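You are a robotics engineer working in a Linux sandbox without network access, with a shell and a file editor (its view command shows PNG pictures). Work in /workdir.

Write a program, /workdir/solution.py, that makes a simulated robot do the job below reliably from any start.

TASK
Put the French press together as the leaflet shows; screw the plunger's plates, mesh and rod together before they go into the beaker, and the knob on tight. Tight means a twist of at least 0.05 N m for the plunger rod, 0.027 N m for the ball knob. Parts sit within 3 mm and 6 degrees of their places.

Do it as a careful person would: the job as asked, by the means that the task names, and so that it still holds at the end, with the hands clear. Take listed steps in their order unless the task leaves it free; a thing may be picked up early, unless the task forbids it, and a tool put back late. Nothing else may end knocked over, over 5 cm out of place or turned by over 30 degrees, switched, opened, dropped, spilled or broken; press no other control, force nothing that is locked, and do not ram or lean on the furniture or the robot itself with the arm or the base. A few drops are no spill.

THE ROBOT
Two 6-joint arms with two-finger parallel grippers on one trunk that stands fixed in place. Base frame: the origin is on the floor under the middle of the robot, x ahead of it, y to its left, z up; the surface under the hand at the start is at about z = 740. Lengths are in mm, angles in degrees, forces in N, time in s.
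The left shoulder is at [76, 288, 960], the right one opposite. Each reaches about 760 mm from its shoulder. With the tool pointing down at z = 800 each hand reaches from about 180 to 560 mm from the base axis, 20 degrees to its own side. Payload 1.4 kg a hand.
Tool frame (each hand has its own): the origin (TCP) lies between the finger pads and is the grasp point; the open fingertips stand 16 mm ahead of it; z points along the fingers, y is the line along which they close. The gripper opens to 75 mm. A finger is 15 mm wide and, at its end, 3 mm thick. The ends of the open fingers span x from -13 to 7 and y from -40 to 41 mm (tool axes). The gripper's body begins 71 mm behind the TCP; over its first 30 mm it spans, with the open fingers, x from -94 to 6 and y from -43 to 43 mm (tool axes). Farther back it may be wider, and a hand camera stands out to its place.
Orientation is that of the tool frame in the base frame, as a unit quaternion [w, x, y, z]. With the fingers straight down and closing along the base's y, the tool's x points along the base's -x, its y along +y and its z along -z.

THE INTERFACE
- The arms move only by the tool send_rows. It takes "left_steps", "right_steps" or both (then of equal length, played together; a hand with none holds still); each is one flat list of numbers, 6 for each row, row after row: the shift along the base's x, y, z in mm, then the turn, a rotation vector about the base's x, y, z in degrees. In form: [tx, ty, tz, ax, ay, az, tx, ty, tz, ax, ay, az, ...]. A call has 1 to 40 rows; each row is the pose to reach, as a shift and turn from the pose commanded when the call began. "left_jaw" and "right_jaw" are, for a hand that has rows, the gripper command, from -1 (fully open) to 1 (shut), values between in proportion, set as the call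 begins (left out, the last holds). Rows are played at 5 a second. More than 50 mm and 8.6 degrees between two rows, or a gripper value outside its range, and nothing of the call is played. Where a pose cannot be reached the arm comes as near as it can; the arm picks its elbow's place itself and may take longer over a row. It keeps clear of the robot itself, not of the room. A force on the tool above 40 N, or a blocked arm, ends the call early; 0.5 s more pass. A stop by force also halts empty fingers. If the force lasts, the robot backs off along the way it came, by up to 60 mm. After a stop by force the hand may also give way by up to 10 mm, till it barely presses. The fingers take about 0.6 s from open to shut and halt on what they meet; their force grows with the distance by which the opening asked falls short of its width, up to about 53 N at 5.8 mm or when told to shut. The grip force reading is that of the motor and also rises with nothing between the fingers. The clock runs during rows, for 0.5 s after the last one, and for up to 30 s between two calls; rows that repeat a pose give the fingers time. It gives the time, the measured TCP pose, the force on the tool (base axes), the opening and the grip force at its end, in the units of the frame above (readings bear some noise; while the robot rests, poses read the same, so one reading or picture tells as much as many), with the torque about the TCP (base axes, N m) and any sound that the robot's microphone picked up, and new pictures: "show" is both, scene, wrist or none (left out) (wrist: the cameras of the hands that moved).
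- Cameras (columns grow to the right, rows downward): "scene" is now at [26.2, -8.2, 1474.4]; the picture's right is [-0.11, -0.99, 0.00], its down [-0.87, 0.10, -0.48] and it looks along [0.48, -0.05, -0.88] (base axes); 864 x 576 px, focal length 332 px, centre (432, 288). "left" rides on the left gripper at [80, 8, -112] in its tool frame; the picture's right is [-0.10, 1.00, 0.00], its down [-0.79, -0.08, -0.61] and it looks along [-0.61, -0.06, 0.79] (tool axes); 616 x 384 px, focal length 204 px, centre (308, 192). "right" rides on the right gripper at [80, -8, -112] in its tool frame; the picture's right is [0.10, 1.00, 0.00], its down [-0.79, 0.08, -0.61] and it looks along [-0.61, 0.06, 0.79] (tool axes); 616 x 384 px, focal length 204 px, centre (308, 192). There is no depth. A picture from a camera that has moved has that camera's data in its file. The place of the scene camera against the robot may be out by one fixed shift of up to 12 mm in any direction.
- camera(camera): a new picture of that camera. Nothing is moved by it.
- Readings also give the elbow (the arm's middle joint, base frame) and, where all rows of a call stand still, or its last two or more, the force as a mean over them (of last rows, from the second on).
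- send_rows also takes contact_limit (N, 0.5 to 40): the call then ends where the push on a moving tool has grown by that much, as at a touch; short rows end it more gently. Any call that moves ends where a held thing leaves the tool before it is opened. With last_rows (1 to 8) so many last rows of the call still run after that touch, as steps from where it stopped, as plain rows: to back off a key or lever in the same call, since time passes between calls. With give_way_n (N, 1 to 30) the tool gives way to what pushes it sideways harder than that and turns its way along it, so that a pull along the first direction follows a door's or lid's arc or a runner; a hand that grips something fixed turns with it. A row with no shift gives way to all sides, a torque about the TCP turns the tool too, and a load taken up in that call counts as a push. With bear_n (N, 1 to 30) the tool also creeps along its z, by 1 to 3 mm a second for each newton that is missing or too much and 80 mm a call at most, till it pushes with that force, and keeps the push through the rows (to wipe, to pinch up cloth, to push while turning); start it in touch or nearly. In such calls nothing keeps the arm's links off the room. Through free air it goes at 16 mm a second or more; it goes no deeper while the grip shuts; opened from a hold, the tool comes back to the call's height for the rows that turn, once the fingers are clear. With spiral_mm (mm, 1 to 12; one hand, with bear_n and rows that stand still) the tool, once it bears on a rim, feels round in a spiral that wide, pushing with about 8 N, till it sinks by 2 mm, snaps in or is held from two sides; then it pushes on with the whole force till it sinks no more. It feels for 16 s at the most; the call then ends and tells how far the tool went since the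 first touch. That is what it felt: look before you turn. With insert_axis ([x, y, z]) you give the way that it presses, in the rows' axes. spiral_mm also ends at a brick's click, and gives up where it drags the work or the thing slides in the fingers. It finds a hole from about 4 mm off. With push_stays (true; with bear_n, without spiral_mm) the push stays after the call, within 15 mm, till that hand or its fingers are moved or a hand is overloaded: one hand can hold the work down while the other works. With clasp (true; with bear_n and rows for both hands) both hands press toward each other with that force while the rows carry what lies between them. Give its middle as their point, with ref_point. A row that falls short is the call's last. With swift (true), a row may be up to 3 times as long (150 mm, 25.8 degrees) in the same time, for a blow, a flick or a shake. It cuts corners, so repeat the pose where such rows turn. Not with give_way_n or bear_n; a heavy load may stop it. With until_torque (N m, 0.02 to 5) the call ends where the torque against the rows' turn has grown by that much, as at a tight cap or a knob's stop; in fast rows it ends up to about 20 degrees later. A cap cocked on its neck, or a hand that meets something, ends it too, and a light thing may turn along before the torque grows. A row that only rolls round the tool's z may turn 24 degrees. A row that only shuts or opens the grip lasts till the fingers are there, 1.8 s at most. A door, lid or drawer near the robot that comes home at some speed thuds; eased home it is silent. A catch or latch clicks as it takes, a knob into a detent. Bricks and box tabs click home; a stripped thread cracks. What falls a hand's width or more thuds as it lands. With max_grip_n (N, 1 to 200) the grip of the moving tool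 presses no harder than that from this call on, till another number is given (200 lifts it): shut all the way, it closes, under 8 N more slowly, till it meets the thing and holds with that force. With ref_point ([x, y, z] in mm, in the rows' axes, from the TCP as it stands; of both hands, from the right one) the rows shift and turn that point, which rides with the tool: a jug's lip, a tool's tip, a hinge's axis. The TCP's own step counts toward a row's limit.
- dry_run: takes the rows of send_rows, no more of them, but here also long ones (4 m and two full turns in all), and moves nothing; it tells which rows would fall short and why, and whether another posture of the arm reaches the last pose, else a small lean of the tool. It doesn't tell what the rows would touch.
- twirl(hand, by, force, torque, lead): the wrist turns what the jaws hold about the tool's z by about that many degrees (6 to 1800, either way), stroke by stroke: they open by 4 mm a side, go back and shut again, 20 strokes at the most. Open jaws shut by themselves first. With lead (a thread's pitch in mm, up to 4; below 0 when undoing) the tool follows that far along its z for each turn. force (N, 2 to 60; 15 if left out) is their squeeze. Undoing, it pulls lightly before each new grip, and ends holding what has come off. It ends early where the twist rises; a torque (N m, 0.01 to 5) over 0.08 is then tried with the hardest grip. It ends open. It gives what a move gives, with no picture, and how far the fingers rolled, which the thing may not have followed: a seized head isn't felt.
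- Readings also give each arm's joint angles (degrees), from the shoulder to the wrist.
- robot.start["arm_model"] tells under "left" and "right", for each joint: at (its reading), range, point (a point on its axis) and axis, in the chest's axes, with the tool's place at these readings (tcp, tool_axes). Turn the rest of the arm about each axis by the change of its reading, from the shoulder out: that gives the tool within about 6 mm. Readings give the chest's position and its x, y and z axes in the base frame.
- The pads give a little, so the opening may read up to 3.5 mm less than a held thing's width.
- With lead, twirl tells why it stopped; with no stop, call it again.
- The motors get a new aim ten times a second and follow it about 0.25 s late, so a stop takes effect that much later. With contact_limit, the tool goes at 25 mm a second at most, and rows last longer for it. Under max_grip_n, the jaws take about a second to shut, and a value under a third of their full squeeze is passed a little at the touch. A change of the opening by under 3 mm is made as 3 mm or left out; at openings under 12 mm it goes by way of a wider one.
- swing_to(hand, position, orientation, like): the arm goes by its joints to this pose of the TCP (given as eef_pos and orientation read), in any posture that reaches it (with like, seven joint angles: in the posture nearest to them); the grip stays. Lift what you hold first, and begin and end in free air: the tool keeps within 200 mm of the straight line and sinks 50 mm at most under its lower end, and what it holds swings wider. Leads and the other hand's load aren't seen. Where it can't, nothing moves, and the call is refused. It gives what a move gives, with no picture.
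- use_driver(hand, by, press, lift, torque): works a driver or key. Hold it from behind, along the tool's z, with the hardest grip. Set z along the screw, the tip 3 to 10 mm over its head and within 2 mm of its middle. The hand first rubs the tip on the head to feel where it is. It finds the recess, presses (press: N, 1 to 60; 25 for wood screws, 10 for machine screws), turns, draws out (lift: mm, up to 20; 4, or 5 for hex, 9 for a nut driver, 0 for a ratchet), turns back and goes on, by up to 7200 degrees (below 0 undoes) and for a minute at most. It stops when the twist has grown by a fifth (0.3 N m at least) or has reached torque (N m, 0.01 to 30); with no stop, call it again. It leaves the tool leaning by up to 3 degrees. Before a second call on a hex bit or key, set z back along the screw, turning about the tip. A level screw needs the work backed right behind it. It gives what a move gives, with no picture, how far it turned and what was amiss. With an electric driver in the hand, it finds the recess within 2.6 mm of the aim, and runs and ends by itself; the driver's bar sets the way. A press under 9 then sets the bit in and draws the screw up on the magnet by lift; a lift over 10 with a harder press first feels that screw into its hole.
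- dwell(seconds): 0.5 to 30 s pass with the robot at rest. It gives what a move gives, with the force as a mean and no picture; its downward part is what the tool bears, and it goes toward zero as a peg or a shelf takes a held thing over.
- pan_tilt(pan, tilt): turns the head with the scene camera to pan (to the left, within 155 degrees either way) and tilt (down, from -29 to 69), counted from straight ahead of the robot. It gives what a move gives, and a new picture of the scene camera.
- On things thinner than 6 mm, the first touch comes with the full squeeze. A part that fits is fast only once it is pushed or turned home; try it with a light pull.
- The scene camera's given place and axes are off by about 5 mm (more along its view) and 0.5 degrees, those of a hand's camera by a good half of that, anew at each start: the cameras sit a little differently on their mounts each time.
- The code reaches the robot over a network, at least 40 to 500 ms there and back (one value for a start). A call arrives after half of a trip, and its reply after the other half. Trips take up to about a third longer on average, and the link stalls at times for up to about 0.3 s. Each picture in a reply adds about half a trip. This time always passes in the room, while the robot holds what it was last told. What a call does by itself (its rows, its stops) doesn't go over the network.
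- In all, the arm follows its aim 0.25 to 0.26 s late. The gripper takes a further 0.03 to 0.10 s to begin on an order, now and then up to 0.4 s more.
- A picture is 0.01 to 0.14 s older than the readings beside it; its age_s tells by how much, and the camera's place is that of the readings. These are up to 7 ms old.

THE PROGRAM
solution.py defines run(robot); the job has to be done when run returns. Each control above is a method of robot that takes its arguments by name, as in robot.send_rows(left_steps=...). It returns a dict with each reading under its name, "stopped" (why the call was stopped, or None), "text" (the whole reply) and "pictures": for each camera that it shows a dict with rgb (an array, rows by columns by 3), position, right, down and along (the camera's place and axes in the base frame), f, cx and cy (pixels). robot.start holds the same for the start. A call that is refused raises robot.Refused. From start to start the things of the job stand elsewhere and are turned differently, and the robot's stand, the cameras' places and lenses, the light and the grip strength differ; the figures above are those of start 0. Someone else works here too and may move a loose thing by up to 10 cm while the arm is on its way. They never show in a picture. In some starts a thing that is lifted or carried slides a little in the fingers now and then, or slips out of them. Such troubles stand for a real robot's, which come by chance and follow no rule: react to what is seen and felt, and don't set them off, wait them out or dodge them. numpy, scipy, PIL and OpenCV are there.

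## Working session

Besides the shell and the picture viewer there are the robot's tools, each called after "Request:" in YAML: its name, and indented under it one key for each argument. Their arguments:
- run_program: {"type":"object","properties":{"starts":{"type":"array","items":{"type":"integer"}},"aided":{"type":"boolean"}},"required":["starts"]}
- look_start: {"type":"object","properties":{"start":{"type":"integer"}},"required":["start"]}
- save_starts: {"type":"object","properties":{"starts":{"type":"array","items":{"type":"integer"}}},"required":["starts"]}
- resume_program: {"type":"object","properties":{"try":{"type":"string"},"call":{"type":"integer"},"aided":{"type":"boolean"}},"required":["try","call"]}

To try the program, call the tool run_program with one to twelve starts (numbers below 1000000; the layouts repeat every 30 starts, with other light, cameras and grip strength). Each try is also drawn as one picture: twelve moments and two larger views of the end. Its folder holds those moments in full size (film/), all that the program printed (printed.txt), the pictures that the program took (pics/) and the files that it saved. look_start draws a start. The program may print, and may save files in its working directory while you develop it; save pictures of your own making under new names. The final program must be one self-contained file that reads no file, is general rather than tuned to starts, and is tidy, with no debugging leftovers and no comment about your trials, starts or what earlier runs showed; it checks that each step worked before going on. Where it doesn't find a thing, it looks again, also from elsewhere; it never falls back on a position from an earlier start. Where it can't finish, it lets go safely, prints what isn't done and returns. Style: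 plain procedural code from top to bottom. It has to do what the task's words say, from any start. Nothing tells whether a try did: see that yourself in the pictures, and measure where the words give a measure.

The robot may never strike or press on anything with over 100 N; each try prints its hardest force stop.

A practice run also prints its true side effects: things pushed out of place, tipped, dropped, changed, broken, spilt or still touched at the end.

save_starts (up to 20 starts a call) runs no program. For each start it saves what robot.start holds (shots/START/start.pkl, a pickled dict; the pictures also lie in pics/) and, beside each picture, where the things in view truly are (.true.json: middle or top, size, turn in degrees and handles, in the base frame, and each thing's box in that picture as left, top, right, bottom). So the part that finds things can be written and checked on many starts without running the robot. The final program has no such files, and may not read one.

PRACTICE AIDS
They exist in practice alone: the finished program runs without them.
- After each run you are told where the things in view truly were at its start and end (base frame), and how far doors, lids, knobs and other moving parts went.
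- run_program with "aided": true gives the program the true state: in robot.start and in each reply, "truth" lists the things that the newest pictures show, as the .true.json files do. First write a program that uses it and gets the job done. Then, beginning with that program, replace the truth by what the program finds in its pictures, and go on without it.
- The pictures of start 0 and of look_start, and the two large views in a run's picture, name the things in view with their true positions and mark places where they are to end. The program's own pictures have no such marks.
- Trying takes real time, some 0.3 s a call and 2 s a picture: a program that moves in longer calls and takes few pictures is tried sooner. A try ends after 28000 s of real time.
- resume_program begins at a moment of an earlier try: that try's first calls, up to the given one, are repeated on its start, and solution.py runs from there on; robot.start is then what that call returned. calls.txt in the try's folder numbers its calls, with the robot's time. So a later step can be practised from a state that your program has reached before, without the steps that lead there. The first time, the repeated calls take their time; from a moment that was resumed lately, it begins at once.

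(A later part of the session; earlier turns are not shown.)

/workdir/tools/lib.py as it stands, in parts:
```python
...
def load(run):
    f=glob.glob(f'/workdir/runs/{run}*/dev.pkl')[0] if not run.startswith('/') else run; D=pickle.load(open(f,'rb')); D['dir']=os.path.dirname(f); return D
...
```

View /workdir/runs/054_start271/film.png

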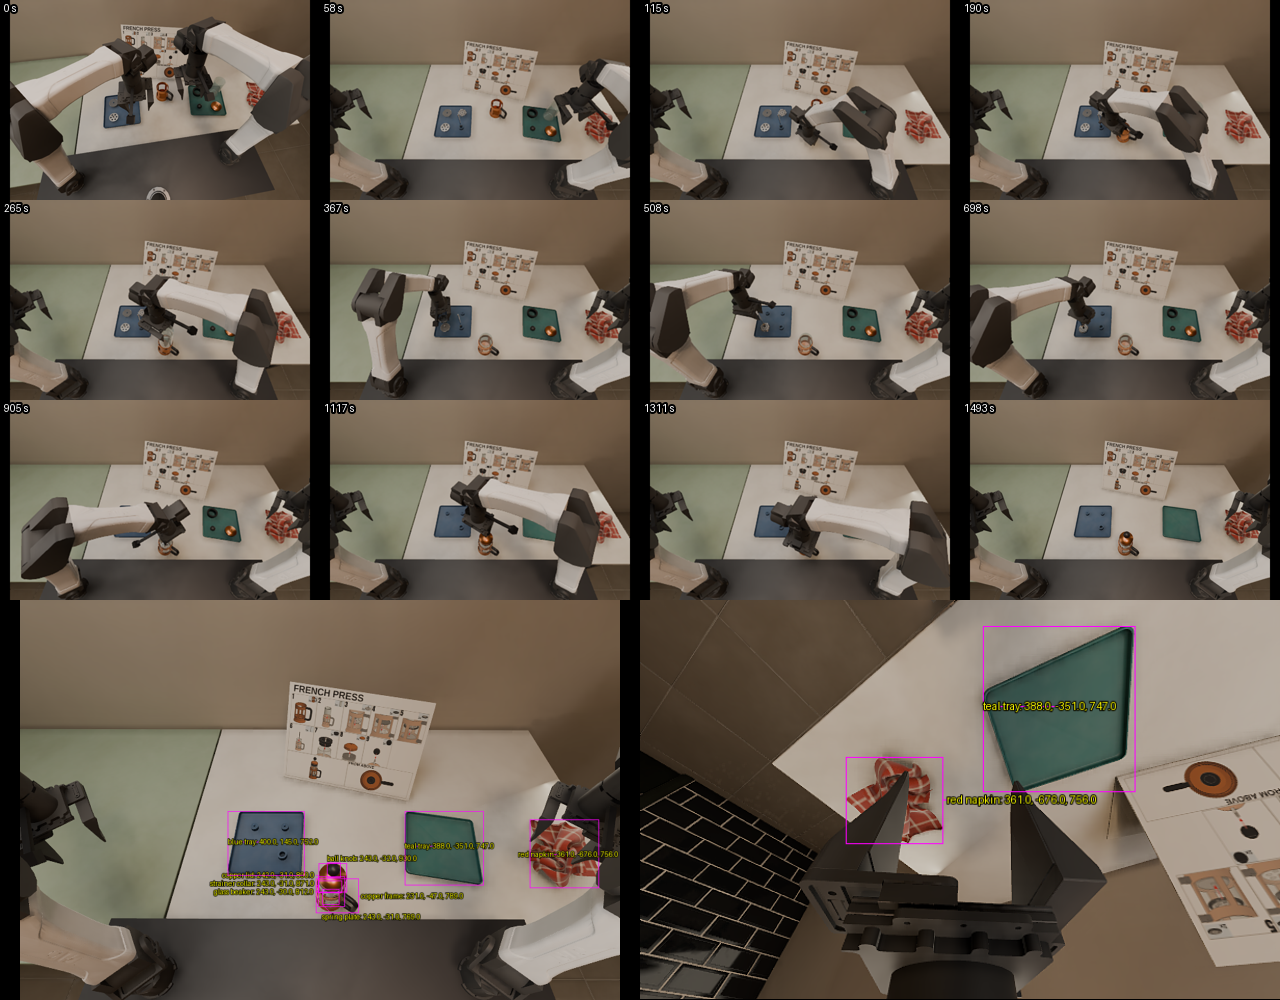

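View /workdir/runs/054_start268/film.png

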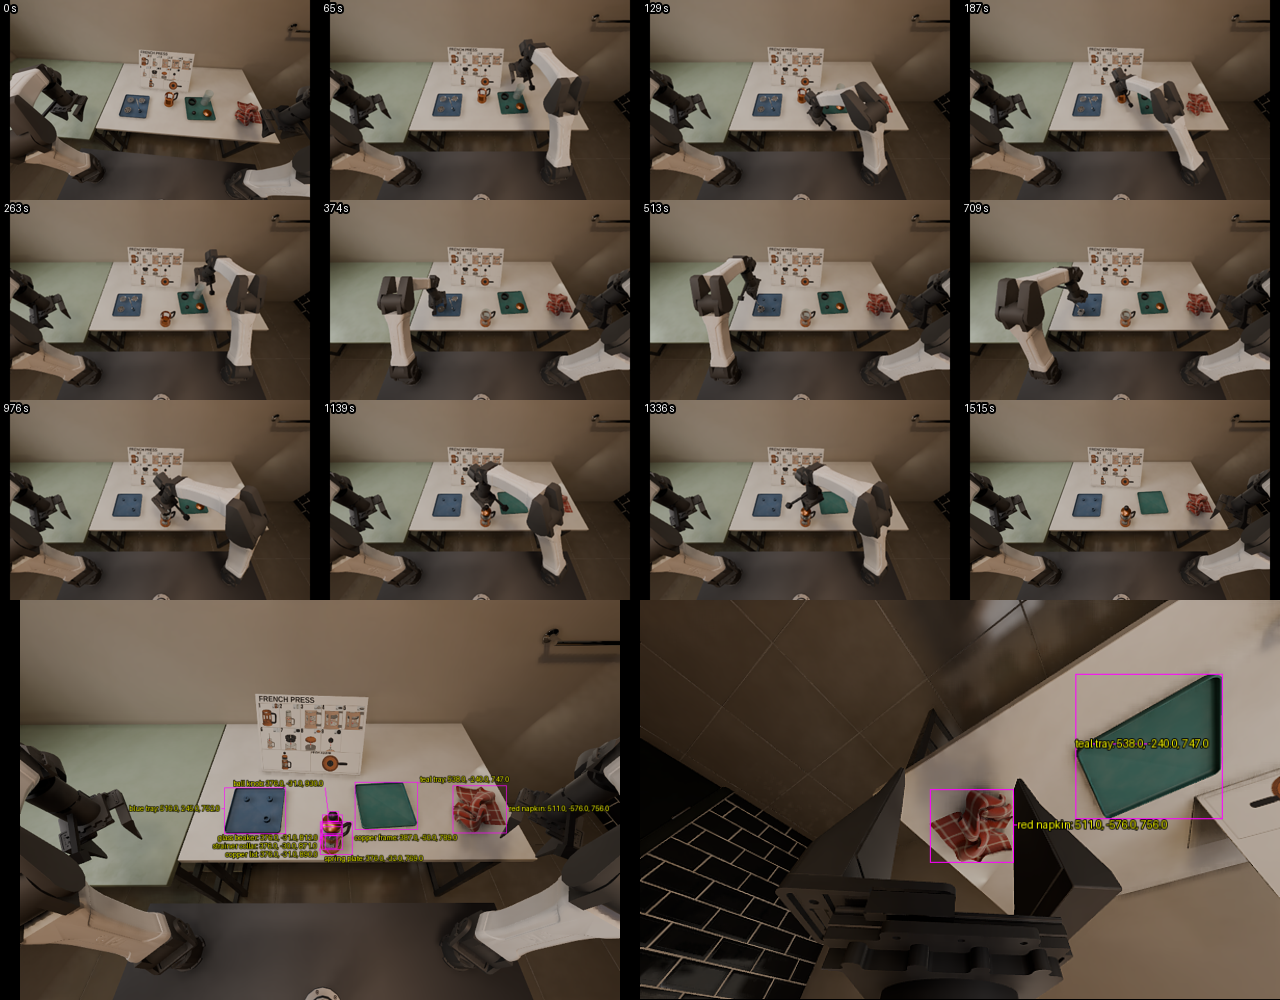

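```bash
cd /workdir && grep -v -E "s (send_rows|camera)$" runs/054_start268/calls.txt | head; ls runs/054_start268/pics | head -5; ls runs/054_start268/pics | wc -l; cat runs/054_start268/printed.txt
```

```text
3 6.1 s pan_tilt
000_left.json
000_left.png
000_right.json
000_right.png
000_scene.json
300
the right arm was stopped: stopped in row 6 (right hand): the held thing left the tool; the commanded pose is now the measured one
The French press is together.
```

```bash
cd /workdir && sed -n '60,135p' runs/054_start271/calls.txt | tr '\n' ';' | sed 's/ s send_rows//g'; echo; ls runs/054_start271/pics | grep png | sed -n '22,55p' | tr '\n' ' '; python3 - <<'E'
import json,glob
for f in sorted(glob.glob('/workdir/runs/054_start271/pics/*.json'))[22:52]:
    j=json.load(open(f)); print(f.split('/')[-1],[round(x) for x in j['position']],end='; ')
E
```

```text
60 179.3;61 179.6 s camera;62 181.9;63 184.0;64 185.6;65 190.5;66 193.4;67 194.7;68 195.9;69 197.1;70 198.3;71 199.5;72 200.7;73 202.0;74 203.6;75 206.0;76 210.3;77 212.1;78 214.6;79 215.8;80 217.0;81 218.2;82 218.5 s camera;83 221.2;84 223.3;85 225.3;86 231.3;87 234.4;88 237.9;89 245.2;90 248.2;91 248.4 s camera;92 250.5;93 251.7;94 252.9;95 254.2;96 254.5 s camera;97 256.7;98 257.9;99 258.2 s camera;100 260.6;101 260.9 s camera;102 263.6;103 264.8;104 266.0;105 266.3 s camera;106 267.9;107 269.2;108 270.4;109 271.6;110 272.8;111 274.0;112 275.2;113 276.4;114 277.6;115 279.4;116 281.3;117 283.1;118 284.9;119 286.7;120 288.3;121 289.6;122 290.8;123 292.0;124 293.2;125 294.4;126 295.6;127 296.8;128 298.4;129 300.7;130 305.6;131 309.9;132 311.8;133 313.8;134 315.0;135 315.3 s camera;
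083_right.png 095_right.png 096_right.png 097_right.png 103_right.png 104_right.png 107_right.png 108_right.png 109_right.png 110_right.png 112_right.png 114_right.png 120_right.png 123_right.png 125_right.png 130_right.png 156_right.png 158_left.png 160_left.png 163_left.png 164_left.png 166_left.png 167_left.png 170_left.png 175_left.png 186_left.png 187_left.png 188_left.png 190_left.png 191_left.png 193_left.png 194_left.png 197_left.png 202_left.png 095_right.json [221, -67, 990]; 096_right.json [336, -399, 1017]; 097_right.json [334, -398, 994]; 103_right.json [339, -396, 956]; 104_right.json [338, -396, 956]; 107_right.json [340, -395, 1005]; 108_right.json [261, -69, 1088]; 109_right.json [224, -160, 1080]; 110_right.json [167, -126, 1082]; 112_right.json [214, -74, 1094]; 114_right.json [199, -94, 1062]; 120_right.json [199, -92, 1057]; 123_right.json [199, -93, 1057]; 125_right.json [198, -94, 1058]; 130_right.json [199, -94, 1058]; 156_right.json [194, -102, 1009]; 158_left.json [380, 240, 940]; 160_left.json [379, 237, 897]; 163_left.json [379, 238, 875]; 164_left.json [378, 238, 874]; 166_left.json [378, 238, 902]; 167_left.json [309, 174, 919]; 170_left.json [283, 164, 906]; 175_left.json [281, 161, 897]; 186_left.json [282, 161, 930]; 187_left.json [377, 145, 940]; 188_left.json [378, 145, 900]; 190_left.json [376, 144, 878]; 191_left.json [375, 144, 876]; 193_left.json [374, 144, 905]; 
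```

```bash
cd /workdir && ls runs/054_start271/pics | grep png | sed -n '12,24p' | tr '\n' ' '; P=runs/054_start271/pics; python3 - <<'E'
import json,glob,cv2,numpy as np
P='/workdir/runs/054_start271/pics/'
fs=[f for f in sorted(glob.glob(P+'*_right.png')) if 70<=int(f.split('/')[-1][:3])<=112]
print([f[-13:-10] for f in fs])
fs=fs[-13:-1] if len(fs)>12 else fs
ims=[]
for f in fs:
    im=cv2.resize(np.ascontiguousarray(cv2.imread(f)[::-1,::-1]),None,fx=.65,fy=.65); cv2.putText(im,f[-13:-10],(4,16),0,.6,(0,255,255),2); ims.append(im)
while len(ims)%4: ims.append(ims[0]*0)
cv2.imwrite('/tmp/m.png',np.vstack([np.hstack(ims[i:i+4]) for i in range(0,len(ims),4)]))
P='/workdir/runs/054_start268/pics/'
for f in sorted(glob.glob(P+'*_right.json')):
    j=json.load(open(f)); n=int(f.split('/')[-1][:3])
    if 55<n<135: print(n,[round(x) for x in j['position']],end='; ')
E
```

```text
017_right.png 018_right.png 020_right.png 021_right.png 023_right.png 074_right.png 075_right.png 079_right.png 080_right.png 082_right.png 083_right.png 095_right.png 096_right.png ['074', '075', '079', '080', '082', '083', '095', '096', '097', '103', '104', '107', '108', '109', '110', '112']
73 [442, -58, 942]; 74 [440, -56, 917]; 79 [439, -57, 879]; 80 [439, -57, 880]; 82 [434, -60, 901]; 83 [267, -99, 902]; 92 [274, -92, 933]; 93 [471, -296, 985]; 94 [472, -295, 958]; 100 [472, -295, 921]; 101 [471, -295, 920]; 103 [472, -296, 972]; 109 [415, -328, 1070]; 110 [407, -260, 1069]; 113 [471, -294, 986]; 114 [470, -292, 958]; 119 [469, -292, 919]; 120 [470, -291, 918]; 122 [468, -291, 964]; 123 [316, -101, 1056]; 126 [293, -121, 1022]; 130 [295, -120, 1018]; 
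```

View /tmp/m.png

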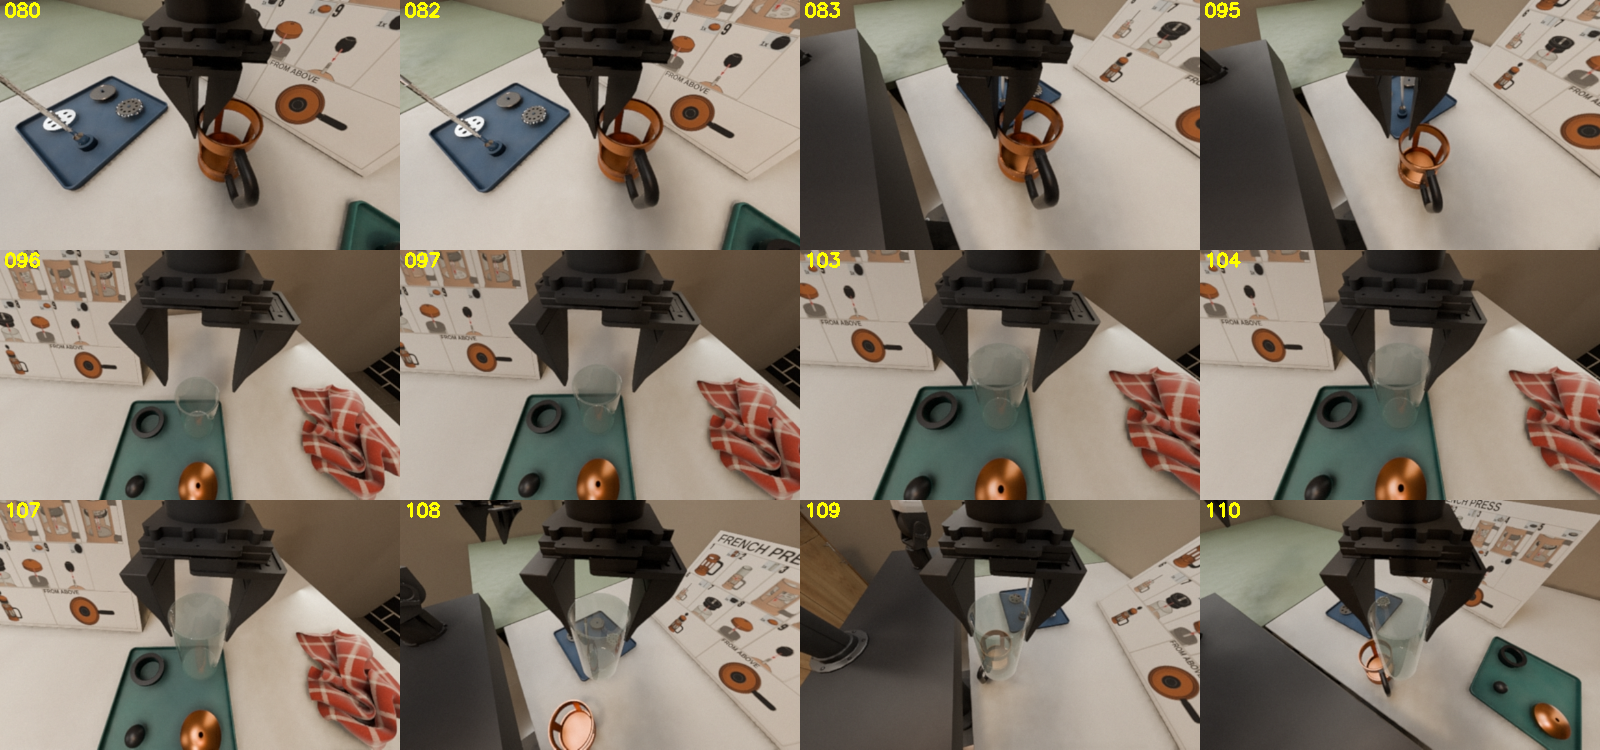

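Request:
run_program:
  starts: [272,274,275,277,278,279,281,282,284,286,287,289]
  aided: false

```text
start 272: the program ran to its end; ended at 1279 s after 598 calls; force stops 0; side effects: none; picture: runs/055_start272/film.png
truly, at the start (base frame, mm): copper frame middle [546.0, -38.0, 789.0], turned 54.0 degrees; glass beaker middle [494.0, -337.0, 806.0], turned -83.0 degrees; bottom plate middle [455.0, 240.0, 759.0], turned -90.0 degrees; mesh disc middle [545.0, 240.0, 757.0], turned -90.0 degrees; spring plate middle [545.0, 150.0, 759.0], turned -90.0 degrees; strainer collar middle [483.0, -242.0, 756.0], turned -83.0 degrees; copper lid middle [399.0, -349.0, 757.0], turned -83.0 degrees; plunger rod middle [455.0, 150.0, 821.0], turned -90.0 degrees; ball knob middle [388.0, -254.0, 757.0], turned -83.0 degrees; red napkin middle [461.0, -626.0, 756.0], its own corners [[426.0, -599.0, 741.0], [473.0, -547.0, 752.0], [559.0, -595.0, 766.0], [399.0, -722.0, 741.0]], 32% lying open; teal tray middle [441.0, -296.0, 747.0], turned -83.0 degrees; blue tray middle [500.0, 195.0, 752.0], turned -90.0 degrees
truly, at the end (base frame, mm): copper frame middle [343.0, -9.0, 789.0], turned 80.0 degrees; glass beaker middle [339.0, -30.0, 812.0], turned -39.0 degrees; mesh disc middle [338.0, -32.0, 765.0], turned -96.0 degrees; spring plate middle [338.0, -32.0, 769.0], turned -42.0 degrees; strainer collar middle [338.0, -31.0, 871.0], turned -2.0 degrees; copper lid middle [337.0, -32.0, 890.0], turned -32.0 degrees; plunger rod middle [338.0, -32.0, 849.0], turned -119.0 degrees; ball knob middle [338.0, -32.0, 930.0], turned -144.0 degrees; red napkin middle [461.0, -626.0, 756.0], its own corners [[426.0, -599.0, 741.0], [473.0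, -547.0, 752.0], [559.0, -595.0, 766.0], [399.0, -722.0, 741.0]], 32% lying open; teal tray middle [441.0, -296.0, 747.0], turned -83.0 degrees; blue tray middle [500.0, 196.0, 752.0], turned -90.0 degrees
The French press is together.

start 274: the program ran to its end; ended at 1325 s after 697 calls; force stops 0; side effects: none; picture: runs/055_start274/film.png
truly, at the start (base frame, mm): copper frame middle [570.0, 16.0, 789.0], turned -14.0 degrees; glass beaker middle [576.0, -261.0, 806.0], turned -98.0 degrees; bottom plate middle [432.0, 341.0, 759.0], turned -90.0 degrees; mesh disc middle [522.0, 342.0, 757.0], turned -90.0 degrees; spring plate middle [522.0, 252.0, 759.0], turned -90.0 degrees; strainer collar middle [590.0, -167.0, 756.0], turned -98.0 degrees; copper lid middle [481.0, -248.0, 757.0], turned -98.0 degrees; plunger rod middle [432.0, 251.0, 821.0], turned -90.0 degrees; ball knob middle [495.0, -153.0, 757.0], turned -98.0 degrees; red napkin middle [461.0, -526.0, 756.0], its own corners [[426.0, -499.0, 741.0], [473.0, -447.0, 752.0], [559.0, -494.0, 766.0], [399.0, -621.0, 741.0]], 32% lying open; blue tray middle [477.0, 297.0, 752.0], turned -90.0 degrees; teal tray middle [536.0, -207.0, 747.0], turned -98.0 degrees
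truly, at the end (base frame, mm): copper frame middle [354.0, -20.0, 789.0], turned -15.0 degrees; glass beaker middle [333.0, -14.0, 812.0], turned -63.0 degrees; bottom plate middle [333.0, -15.0, 769.0], turned -117.0 degrees; mesh disc middle [332.0, -15.0, 765.0], turned -116.0 degrees; spring plate middle [332.0, -15.0, 769.0], turned -60.0 degrees; strainer collar middle [333.0, -14.0, 871.0], turned -69.0 degrees; copper lid middle [332.0, -14.0, 890.0], turned -65.0 degrees; plunger rod middle [333.0, -15.0, 849.0], turned -124.0 degrees; ball knob middle [333.0, -15.0, 930.0], turned -163.0 degrees; red napkin middle [461.0, -526.0, 756.0], its own corners [[426.0, -499.0, 741.0], [473.0, -447.0, 752.0], [559.0, -494.0, 766.0], [399.0, -621.0, 741.0]], 32% lying open; blue tray middle [477.0, 297.0, 752.0], turned -90.0 degrees; teal tray middle [536.0, -207.0, 747.0], turned -98.0 degrees
The French press is together.

start 275: the program ran to its end; ended at 1404 s after 595 calls; force stops 0; side effects: none; picture: runs/055_start275/film.png
truly, at the start (base frame, mm): copper frame middle [497.0, -14.0, 789.0], turned 102.0 degrees; glass beaker middle [469.0, -374.0, 806.0], turned -126.0 degrees; bottom plate middle [405.0, 240.0, 759.0], turned -90.0 degrees; mesh disc middle [495.0, 240.0, 757.0], turned -90.0 degrees; spring plate middle [495.0, 150.0, 759.0], turned -90.0 degrees; strainer collar middle [525.0, -296.0, 756.0], turned -126.0 degrees; copper lid middle [391.0, -319.0, 757.0], turned -126.0 degrees; plunger rod middle [405.0, 150.0, 821.0], turned -90.0 degrees; ball knob middle [447.0, -241.0, 757.0], turned -126.0 degrees; teal tray middle [458.0, -308.0, 747.0], turned -126.0 degrees; blue tray middle [450.0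, 195.0, 752.0], turned -90.0 degrees
truly, at the end (base frame, mm): copper frame middle [285.0, -11.0, 789.0], turned 126.0 degrees; glass beaker middle [296.0, -28.0, 812.0], turned -72.0 degrees; mesh disc middle [296.0, -30.0, 765.0], turned -100.0 degrees; spring plate middle [296.0, -29.0, 769.0], turned -44.0 degrees; strainer collar middle [296.0, -28.0, 871.0], turned -75.0 degrees; copper lid middle [295.0, -29.0, 890.0], turned -51.0 degrees; plunger rod middle [295.0, -29.0, 849.0], turned -108.0 degrees; ball knob middle [295.0, -29.0, 930.0], turned -178.0 degrees; red napkin middle [411.0, -626.0, 756.0], its own corners [[376.0, -599.0, 741.0], [423.0, -547.0, 752.0], [509.0, -594.0, 766.0], [349.0, -721.0, 741.0]], 32% lying open; teal tray middle [458.0, -308.0, 747.0], turned -126.0 degrees; blue tray middle [447.0, 195.0, 752.0], turned -90.0 degrees
The French press is together.

start 277: the program ran to its end; ended at 1319 s after 630 calls; force stops 0; side effects: none; picture: runs/055_start277/film.png
truly, at the start (base frame, mm): copper frame middle [477.0, -114.0, 789.0], turned 63.0 degrees; glass beaker middle [450.0, -407.0, 806.0], turned -102.0 degrees; bottom plate middle [405.0, 190.0, 759.0], turned -90.0 degrees; mesh disc middle [495.0, 190.0, 757.0], turned -90.0 degrees; spring plate middle [495.0, 100.0, 759.0], turned -90.0 degrees; strainer collar middle [471.0, -313.0, 756.0], turned -102.0 degrees; copper lid middle [356.0, -386.0, 757.0], turned -102.0 degrees; plunger rod middle [405.0, 100.0, 821.0], turned -90.0 degrees; ball knob middle [377.0, -292.0, 757.0], turned -102.0 degrees; teal tray middle [414.0, -350.0, 747.0], turned -102.0 degrees; blue tray middle [450.0, 145.0, 752.0], turned -90.0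 degrees
truly, at the end (base frame, mm): copper frame middle [310.0, -3.0, 789.0], turned 89.0 degrees; glass beaker middle [310.0, -24.0, 812.0], turned -49.0 degrees; bottom plate middle [310.0, -25.0, 769.0], turned -83.0 degrees; mesh disc middle [309.0, -26.0, 765.0], turned -24.0 degrees; spring plate middle [310.0, -26.0, 769.0], turned -31.0 degrees; strainer collar middle [309.0, -24.0, 871.0], turned -50.0 degrees; copper lid middle [309.0, -25.0, 890.0], turned -4.0 degrees; plunger rod middle [310.0, -25.0, 849.0], turned -92.0 degrees; ball knob middle [310.0, -25.0, 930.0], turned -148.0 degrees; teal tray middle [414.0, -350.0, 747.0], turned -102.0 degrees; red napkin middle [411.0, -676.0, 756.0], its own corners [[376.0, -649.0, 741.0], [423.0, -597.0, 752.0], [509.0, -645.0, 766.0], [349.0, -772.0, 741.0]], 32% lying open; blue tray middle [449.0, 145.0, 752.0], turned -90.0 degrees
The French press is together.

start 278: the program ran to its end; ended at 1265 s after 657 calls; force stops 0; side effects: none; picture: runs/055_start278/film.png
truly, at the start (base frame, mm): copper frame middle [512.0, -45.0, 789.0], turned -53.0 degrees; glass beaker middle [510.0, -365.0, 806.0], turned -112.0 degrees; bottom plate middle [459.0, 239.0, 759.0], turned -91.0 degrees; mesh disc middle [549.0, 237.0, 757.0], turned -91.0 degrees; spring plate middle [547.0, 147.0, 759.0], turned -91.0 degrees; strainer collar middle [546.0, -276.0, 756.0], turned -112.0 degrees; copper lid middle [421.0, -329.0, 757.0], turned -112.0 degrees; plunger rod middle [457.0, 149.0, 821.0], turned -91.0 degrees; ball knob middle [457.0, -240.0, 757.0], turned -112.0 degrees; red napkin middle [461.0, -626.0, 756.0], its own corners [[426.0, -599.0, 741.0],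 [473.0, -547.0, 752.0], [559.0, -594.0, 766.0], [399.0, -721.0, 741.0]], 32% lying open; teal tray middle [483.0, -303.0, 747.0], turned -112.0 degrees; blue tray middle [503.0, 193.0, 752.0], turned -91.0 degrees
truly, at the end (base frame, mm): copper frame middle [359.0, -43.0, 789.0], turned -48.0 degrees; glass beaker middle [344.0, -28.0, 812.0], turned -64.0 degrees; bottom plate middle [344.0, -28.0, 769.0], turned -77.0 degrees; mesh disc middle [343.0, -28.0, 765.0], turned -93.0 degrees; spring plate middle [343.0, -28.0, 769.0], turned -24.0 degrees; strainer collar middle [344.0, -28.0, 871.0], turned -75.0 degrees; copper lid middle [343.0, -28.0, 890.0], turned -69.0 degrees; plunger rod middle [344.0, -28.0, 849.0], turned -89.0 degrees; ball knob middle [344.0, -28.0, 930.0], turned -174.0 degrees; red napkin middle [461.0, -626.0, 756.0], its own corners [[426.0, -599.0, 741.0], [473.0, -547.0, 752.0], [559.0, -594.0, 766.0], [399.0, -721.0, 741.0]], 32% lying open; teal tray middle [483.0, -303.0, 747.0], turned -112.0 degrees; blue tray middle [501.0, 193.0, 752.0], turned -91.0 degrees
The French press is together.

start 279: the program ran to its end; ended at 1334 s after 645 calls; force stops 0; side effects: none; picture: runs/055_start279/film.png
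truly, at the start (base frame, mm): copper frame middle [513.0, -117.0, 789.0], turned -140.0 degrees; glass beaker middle [435.0, -425.0, 806.0], turned -121.0 degrees; bottom plate middle [412.0, 187.0, 759.0], turned -87.0 degrees; mesh disc middle [502.0, 191.0, 757.0], turned -87.0 degrees; spring plate middle [506.0, 101.0, 759.0], turned -87.0 degrees; strainer collar middle [484.0, -342.0, 756.0], turned -121.0 degrees; copper lid middle [353.0, -375.0, 757.0], turned -121.0 degrees; plunger rod middle [416.0, 97.0, 821.0], turned -87.0 degrees; ball knob middle [402.0, -293.0, 757.0], turned -121.0 degrees; teal tray middle [418.0, -359.0, 747.0], turned -121.0 degrees; blue tray middle [459.0, 144.0, 752.0], turned -87.0 degrees; leaflet middle [758.0, -133.0, 873.0], turned -88.0 degrees
truly, at the end (base frame, mm): copper frame middle [291.0, -42.0, 789.0], turned -120.0 degrees; glass beaker middle [300.0, -24.0, 812.0], turned -59.0 degrees; mesh disc middle [300.0, -26.0, 765.0], turned -20.0 degrees; spring plate middle [300.0, -26.0, 769.0], turned -43.0 degrees; strainer collar middle [300.0, -24.0, 871.0], turned -73.0 degrees; copper lid middle [300.0, -25.0, 890.0], turned -64.0 degrees; plunger rod middle [301.0, -26.0, 849.0], turned -104.0 degrees; ball knob middle [301.0, -26.0, 930.0], turned -170.0 degrees; teal tray middle [418.0, -359.0, 747.0], turned -121.0 degrees; red napkin middle [411.0, -676.0, 756.0], its own corners [[376.0, -649.0, 741.0], [423.0, -597.0, 752.0], [509.0, -645.0, 766.0], [349.0, -772.0, 741.0]], 32% lying open; blue tray middle [459.0, 144.0, 752.0], turned -88.0 degrees
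The French press is together.

start 281: the program ran to its end; ended at 1503 s after 763 calls; force stops 0; side effects: none; picture: runs/055_start281/film.png
truly, at the start (base frame, mm): copper frame middle [606.0, -9.0, 789.0], turned -118.0 degrees; glass beaker middle [598.0, -303.0, 806.0], turned -90.0 degrees; bottom plate middle [492.0, 289.0, 759.0], turned -88.0 degrees; mesh disc middle [582.0, 291.0, 757.0], turned -88.0 degrees; spring plate middle [585.0, 201.0, 759.0], turned -88.0 degrees; strainer collar middle [598.0, -207.0, 756.0], turned -90.0 degrees; copper lid middle [502.0, -303.0, 757.0], turned -90.0 degrees; plunger rod middle [495.0, 199.0, 821.0], turned -88.0 degrees; ball knob middle [502.0, -207.0, 757.0], turned -90.0 degrees; blue tray middle [538.0, 245.0, 752.0], turned -88.0 degrees; red napkin middle [511.0, -576.0, 756.0], its own corners [[476.0, -549.0, 741.0], [523.0, -497.0, 752.0], [609.0, -544.0, 766.0], [449.0, -671.0, 741.0]], 32% lying open; teal tray middle [550.0, -255.0, 747.0], turned -90.0 degrees
truly, at the end (base frame, mm): copper frame middle [367.0, -27.0, 789.0], turned -147.0 degrees; glass beaker middle [384.0, -16.0, 812.0], turned -51.0 degrees; mesh disc middle [383.0, -17.0, 765.0], turned -36.0 degrees; spring plate middle [383.0, -17.0, 769.0], turned -27.0 degrees; strainer collar middle [384.0, -16.0, 871.0], turned -66.0 degrees; copper lid middle [383.0, -16.0, 890.0], turned -54.0 degrees; plunger rod middle [384.0, -17.0, 849.0], turned -105.0 degrees; ball knob middle [384.0, -17.0, 930.0], turned -160.0 degrees; red napkin middle [511.0, -576.0, 756.0], its own corners [[476.0, -549.0, 741.0], [523.0, -497.0, 752.0], [609.0, -544.0, 766.0], [449.0, -671.0, 741.0]], 32%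 lying open; blue tray middle [538.0, 245.0, 752.0], turned -88.0 degrees; teal tray middle [550.0, -255.0, 747.0], turned -90.0 degrees
The French press is together.

start 282: the program ran to its end; ended at 1423 s after 644 calls; force stops 0; side effects: none; picture: runs/055_start282/film.png
truly, at the start (base frame, mm): copper frame middle [477.0, -176.0, 789.0], turned -55.0 degrees; glass beaker middle [442.0, -436.0, 806.0], turned -89.0 degrees; bottom plate middle [405.0, 140.0, 759.0], turned -90.0 degrees; mesh disc middle [495.0, 140.0, 757.0], turned -90.0 degrees; spring plate middle [495.0, 50.0, 759.0], turned -90.0 degrees; strainer collar middle [440.0, -340.0, 756.0], turned -89.0 degrees; copper lid middle [346.0, -438.0, 757.0], turned -89.0 degrees; plunger rod middle [405.0, 50.0, 821.0], turned -90.0 degrees; ball knob middle [344.0, -342.0, 757.0], turned -89.0 degrees; teal tray middle [393.0, -389.0, 747.0], turned -89.0 degrees; blue tray middle [450.0, 95.0, 752.0], turned -90.0 degrees
truly, at the end (base frame, mm): copper frame middle [317.0, -44.0, 789.0], turned -31.0 degrees; glass beaker middle [298.0, -32.0, 812.0], turned -30.0 degrees; bottom plate middle [298.0, -34.0, 769.0], turned -87.0 degrees; mesh disc middle [298.0, -34.0, 765.0], turned -28.0 degrees; spring plate middle [298.0, -34.0, 769.0], turned -24.0 degrees; strainer collar middle [298.0, -32.0, 871.0], turned -37.0 degrees; copper lid middle [298.0, -34.0, 890.0], turned -18.0 degrees; plunger rod middle [298.0, -34.0, 849.0], turned -99.0 degrees; ball knob middle [298.0, -34.0, 930.0], turned -124.0 degrees; teal tray middle [393.0, -389.0, 747.0], turned -89.0 degrees; red napkin middle [411.0, -726.0, 756.0], its own corners [[376.0, -699.0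, 741.0], [423.0, -647.0, 752.0], [509.0, -694.0, 766.0], [349.0, -821.0, 741.0]], 32% lying open
The French press is together.

start 284: the program ran to its end; ended at 1607 s after 777 calls; force stops 0; side effects: none; picture: runs/055_start284/film.png
truly, at the start (base frame, mm): copper frame middle [501.0, 11.0, 789.0], turned 39.0 degrees; glass beaker middle [502.0, -250.0, 806.0], turned -90.0 degrees; bottom plate middle [405.0, 340.0, 759.0], turned -90.0 degrees; mesh disc middle [495.0, 340.0, 757.0], turned -90.0 degrees; spring plate middle [495.0, 250.0, 759.0], turned -90.0 degrees; strainer collar middle [502.0, -154.0, 756.0], turned -90.0 degrees; copper lid middle [406.0, -250.0, 757.0], turned -90.0 degrees; plunger rod middle [405.0, 250.0, 821.0], turned -90.0 degrees; ball knob middle [406.0, -154.0, 757.0], turned -90.0 degrees; red napkin middle [411.0, -526.0, 756.0], its own corners [[376.0, -499.0, 741.0], [423.0, -447.0, 752.0], [509.0, -495.0, 766.0], [349.0, -622.0, 741.0]], 32% lying open; blue tray middle [450.0, 295.0, 752.0], turned -90.0 degrees; teal tray middle [454.0, -202.0, 747.0], turned -90.0 degrees
truly, at the end (base frame, mm): copper frame middle [308.0, -14.0, 789.0], turned 60.0 degrees; glass beaker middle [297.0, -32.0, 812.0], turned -53.0 degrees; mesh disc middle [297.0, -33.0, 765.0], turned -140.0 degrees; spring plate middle [296.0, -33.0, 769.0], turned -84.0 degrees; strainer collar middle [296.0, -33.0, 871.0], turned -65.0 degrees; copper lid middle [295.0, -34.0, 890.0], turned -36.0 degrees; plunger rod middle [296.0, -34.0, 849.0], turned -130.0 degrees; ball knob middle [296.0, -34.0, 930.0], turned -155.0 degrees; red napkin middle [411.0, -526.0, 756.0], its own corners [[376.0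, -499.0, 741.0], [423.0, -447.0, 752.0], [509.0, -495.0, 766.0], [349.0, -622.0, 741.0]], 32% lying open; blue tray middle [450.0, 295.0, 752.0], turned -90.0 degrees; teal tray middle [454.0, -202.0, 747.0], turned -90.0 degrees
the rod doesn't meet its thread
The French press is together.

start 286: the program ran to its end; ended at 1433 s after 717 calls; force stops 0; side effects: none; picture: runs/055_start286/film.png
truly, at the start (base frame, mm): copper frame middle [568.0, 74.0, 789.0], turned 113.0 degrees; glass beaker middle [569.0, -238.0, 806.0], turned -92.0 degrees; bottom plate middle [475.0, 342.0, 759.0], turned -92.0 degrees; mesh disc middle [565.0, 339.0, 757.0], turned -92.0 degrees; spring plate middle [562.0, 249.0, 759.0], turned -92.0 degrees; strainer collar middle [572.0, -142.0, 756.0], turned -92.0 degrees; copper lid middle [473.0, -235.0, 757.0], turned -92.0 degrees; plunger rod middle [472.0, 252.0, 821.0], turned -92.0 degrees; ball knob middle [476.0, -139.0, 757.0], turned -92.0 degrees; blue tray middle [518.0, 295.0, 752.0], turned -92.0 degrees; red napkin middle [461.0, -526.0, 756.0], its own corners [[426.0, -499.0, 741.0], [473.0, -447.0, 752.0], [559.0, -494.0, 766.0], [399.0, -621.0, 741.0]], 32% lying open; teal tray middle [522.0, -189.0, 747.0], turned -92.0 degrees
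truly, at the end (base frame, mm): copper frame middle [318.0, 4.0, 789.0], turned 100.0 degrees; glass beaker middle [322.0, -17.0, 812.0], turned -57.0 degrees; bottom plate middle [322.0, -18.0, 769.0], turned -162.0 degrees; mesh disc middle [322.0, -17.0, 765.0], turned -86.0 degrees; spring plate middle [322.0, -18.0, 769.0], turned -92.0 degrees; strainer collar middle [322.0, -18.0, 871.0], turned -67.0 degrees; copper lid middle [322.0, -19.0, 890.0], turned -56.0 degrees; plunger rod middle [322.0, -18.0, 849.0], turned -171.0 degrees; ball knob middle [322.0, -18.0, 930.0], turned -156.0 degrees; red napkin middle [461.0, -526.0, 756.0], its own corners [[426.0, -499.0, 741.0], [473.0, -447.0, 752.0], [559.0, -494.0, 766.0], [399.0, -621.0, 741.0]], 32% lying open; blue tray middle [518.0, 295.0, 752.0], turned -92.0 degrees; teal tray middle [522.0, -189.0, 747.0], turned -92.0 degrees
The French press is together.

start 287: the program ran to its end; ended at 1385 s after 655 calls; force stops 0; side effects: none; picture: runs/055_start287/film.png
truly, at the start (base frame, mm): copper frame middle [489.0, 40.0, 789.0], turned -93.0 degrees; glass beaker middle [525.0, -308.0, 806.0], turned -99.0 degrees; bottom plate middle [352.0, 288.0, 759.0], turned -88.0 degrees; mesh disc middle [442.0, 291.0, 757.0], turned -88.0 degrees; spring plate middle [445.0, 201.0, 759.0], turned -88.0 degrees; strainer collar middle [541.0, -213.0, 756.0], turned -99.0 degrees; copper lid middle [431.0, -292.0, 757.0], turned -99.0 degrees; plunger rod middle [355.0, 198.0, 821.0], turned -88.0 degrees; ball knob middle [446.0, -198.0, 757.0], turned -99.0 degrees; red napkin middle [411.0, -576.0, 756.0], its own corners [[376.0, -549.0, 741.0], [423.0, -497.0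, 752.0], [509.0, -544.0, 766.0], [349.0, -671.0, 741.0]], 32% lying open; teal tray middle [486.0, -253.0, 747.0], turned -99.0 degrees; blue tray middle [399.0, 244.0, 752.0], turned -88.0 degrees
truly, at the end (base frame, mm): copper frame middle [293.0, -37.0, 789.0], turned -120.0 degrees; glass beaker middle [304.0, -18.0, 812.0], turned -54.0 degrees; bottom plate middle [303.0, -18.0, 769.0], turned -101.0 degrees; mesh disc middle [303.0, -19.0, 765.0], turned -101.0 degrees; spring plate middle [303.0, -18.0, 769.0], turned -59.0 degrees; strainer collar middle [304.0, -17.0, 871.0], turned -65.0 degrees; copper lid middle [303.0, -17.0, 890.0], turned -63.0 degrees; plunger rod middle [303.0, -18.0, 849.0], turned -112.0 degrees; ball knob middle [303.0, -18.0, 930.0], turned -157.0 degrees; red napkin middle [411.0, -576.0, 756.0], its own corners [[376.0, -549.0, 741.0], [423.0, -497.0, 752.0], [509.0, -544.0, 766.0], [349.0, -671.0, 741.0]], 32% lying open; blue tray middle [399.0, 245.0, 752.0], turned -88.0 degrees; teal tray middle [486.0, -253.0, 747.0], turned -99.0 degrees
The French press is together.

start 289: the program ran to its end; ended at 902 s after 523 calls; force stops 0; side effects: none; picture: runs/055_start289/film.png
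truly, at the start (base frame, mm): copper frame middle [510.0, -84.0, 789.0], turned -75.0 degrees; glass beaker middle [575.0, -362.0, 806.0], turned -97.0 degrees; bottom plate middle [455.0, 240.0, 759.0], turned -90.0 degrees; mesh disc middle [545.0, 240.0, 757.0], turned -90.0 degrees; spring plate middle [545.0, 150.0, 759.0], turned -90.0 degrees; strainer collar middle [587.0, -266.0, 756.0], turned -97.0 degrees; copper lid middle [480.0, -350.0, 757.0], turned -97.0 degrees; plunger rod middle [455.0, 150.0, 821.0], turned -90.0 degrees; ball knob middle [492.0, -254.0, 757.0], turned -97.0 degrees; red napkin middle [461.0, -626.0, 756.0], its own corners [[426.0, -599.0, 741.0], [473.0, -547.0, 752.0], [559.0, -594.0, 766.0], [399.0, -721.0, 741.0]], 32% lying open; blue tray middle [500.0, 195.0, 752.0], turned -90.0 degrees; teal tray middle [533.0, -308.0, 747.0], turned -97.0 degrees
truly, at the end (base frame, mm): copper frame middle [345.0, -42.0, 789.0], turned -64.0 degrees; glass beaker middle [336.0, -24.0, 812.0], turned -46.0 degrees; mesh disc middle [449.0, 238.0, 755.0], turned 34.0 degrees; spring plate middle [449.0, 237.0, 759.0], turned 89.0 degrees; strainer collar middle [587.0, -266.0, 756.0], turned -97.0 degrees; copper lid middle [480.0, -350.0, 757.0], turned -97.0 degrees; plunger rod middle [448.0, 238.0, 839.0], turned 34.0 degrees; ball knob middle [492.0, -254.0, 757.0], turned -97.0 degrees; red napkin middle [461.0, -626.0, 756.0], its own corners [[426.0, -599.0, 741.0], [473.0, -547.0, 752.0], [559.0, -594.0, 766.0], [399.0, -721.0, 741.0]], 32% lying open; teal tray middle [533.0, -308.0, 747.0], turned -97.0 degrees; blue tray middle [500.0, 196.0, 752.0], turned -90.0 degrees
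the spring plate isn't seen under the hand
the spring plate isn't seen under the hand
the spring plate isn't seen under the hand
the spring plate isn't seen under the hand
Not done: screwing the rod tight; the plunger in the beaker; the collar in the beaker; the lid on the collar; the knob on the rod; screwing the knob tight
```

```bash
cd /workdir; tail -40 runs/055_start289/calls.txt | tr '\n' ';' | sed 's/ s send_rows//g'; echo; ls runs/055_start289/pics | grep png | tail -24 | tr '\n' ' '; python3 - <<'E'
import json,glob,cv2,numpy as np
P='/workdir/runs/055_start289/pics/'
fs=sorted(glob.glob(P+'*_left.png'))[-16:]
ims=[]
for f in fs:
    im=np.ascontiguousarray(cv2.imread(f)[::-1,::-1][100:384,108:508]); cv2.putText(im,f.split('/')[-1][:3],(4,16),0,.6,(0,255,255),2); ims.append(im)
while len(ims)%4: ims.append(ims[0]*0)
cv2.imwrite('/tmp/m.png',np.vstack([np.hstack(ims[i:i+4]) for i in range(0,len(ims),4)]))
E
```

```text
484 813.4;485 816.0;486 818.8;487 824.6;488 826.0;489 827.8;490 828.8;491 828.9 s camera;492 833.0;493 835.5;494 838.1;495 839.7;496 841.6;497 844.1;498 848.9;499 850.3;500 851.9;501 853.4;502 854.8;503 860.9;504 862.1;505 863.3;506 864.7;507 867.4;508 870.1;509 874.5;510 875.8;511 877.7;512 878.7;513 879.7;514 879.9 s camera;515 884.2;516 886.7;517 889.3;518 890.9;519 892.3;520 893.7;521 899.8;522 901.0;523 902.2;
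517_left.png 518_left.png 519_left.png 521_left.png 523_left.png 525_left.png 526_left.png 533_left.png 534_left.png 535_left.png 536_left.png 539_left.png 541_left.png 542_left.png 544_left.png 549_left.png 556_left.png 557_left.png 558_left.png 559_left.png 563_left.png 566_left.png 567_left.png 568_left.png 
```

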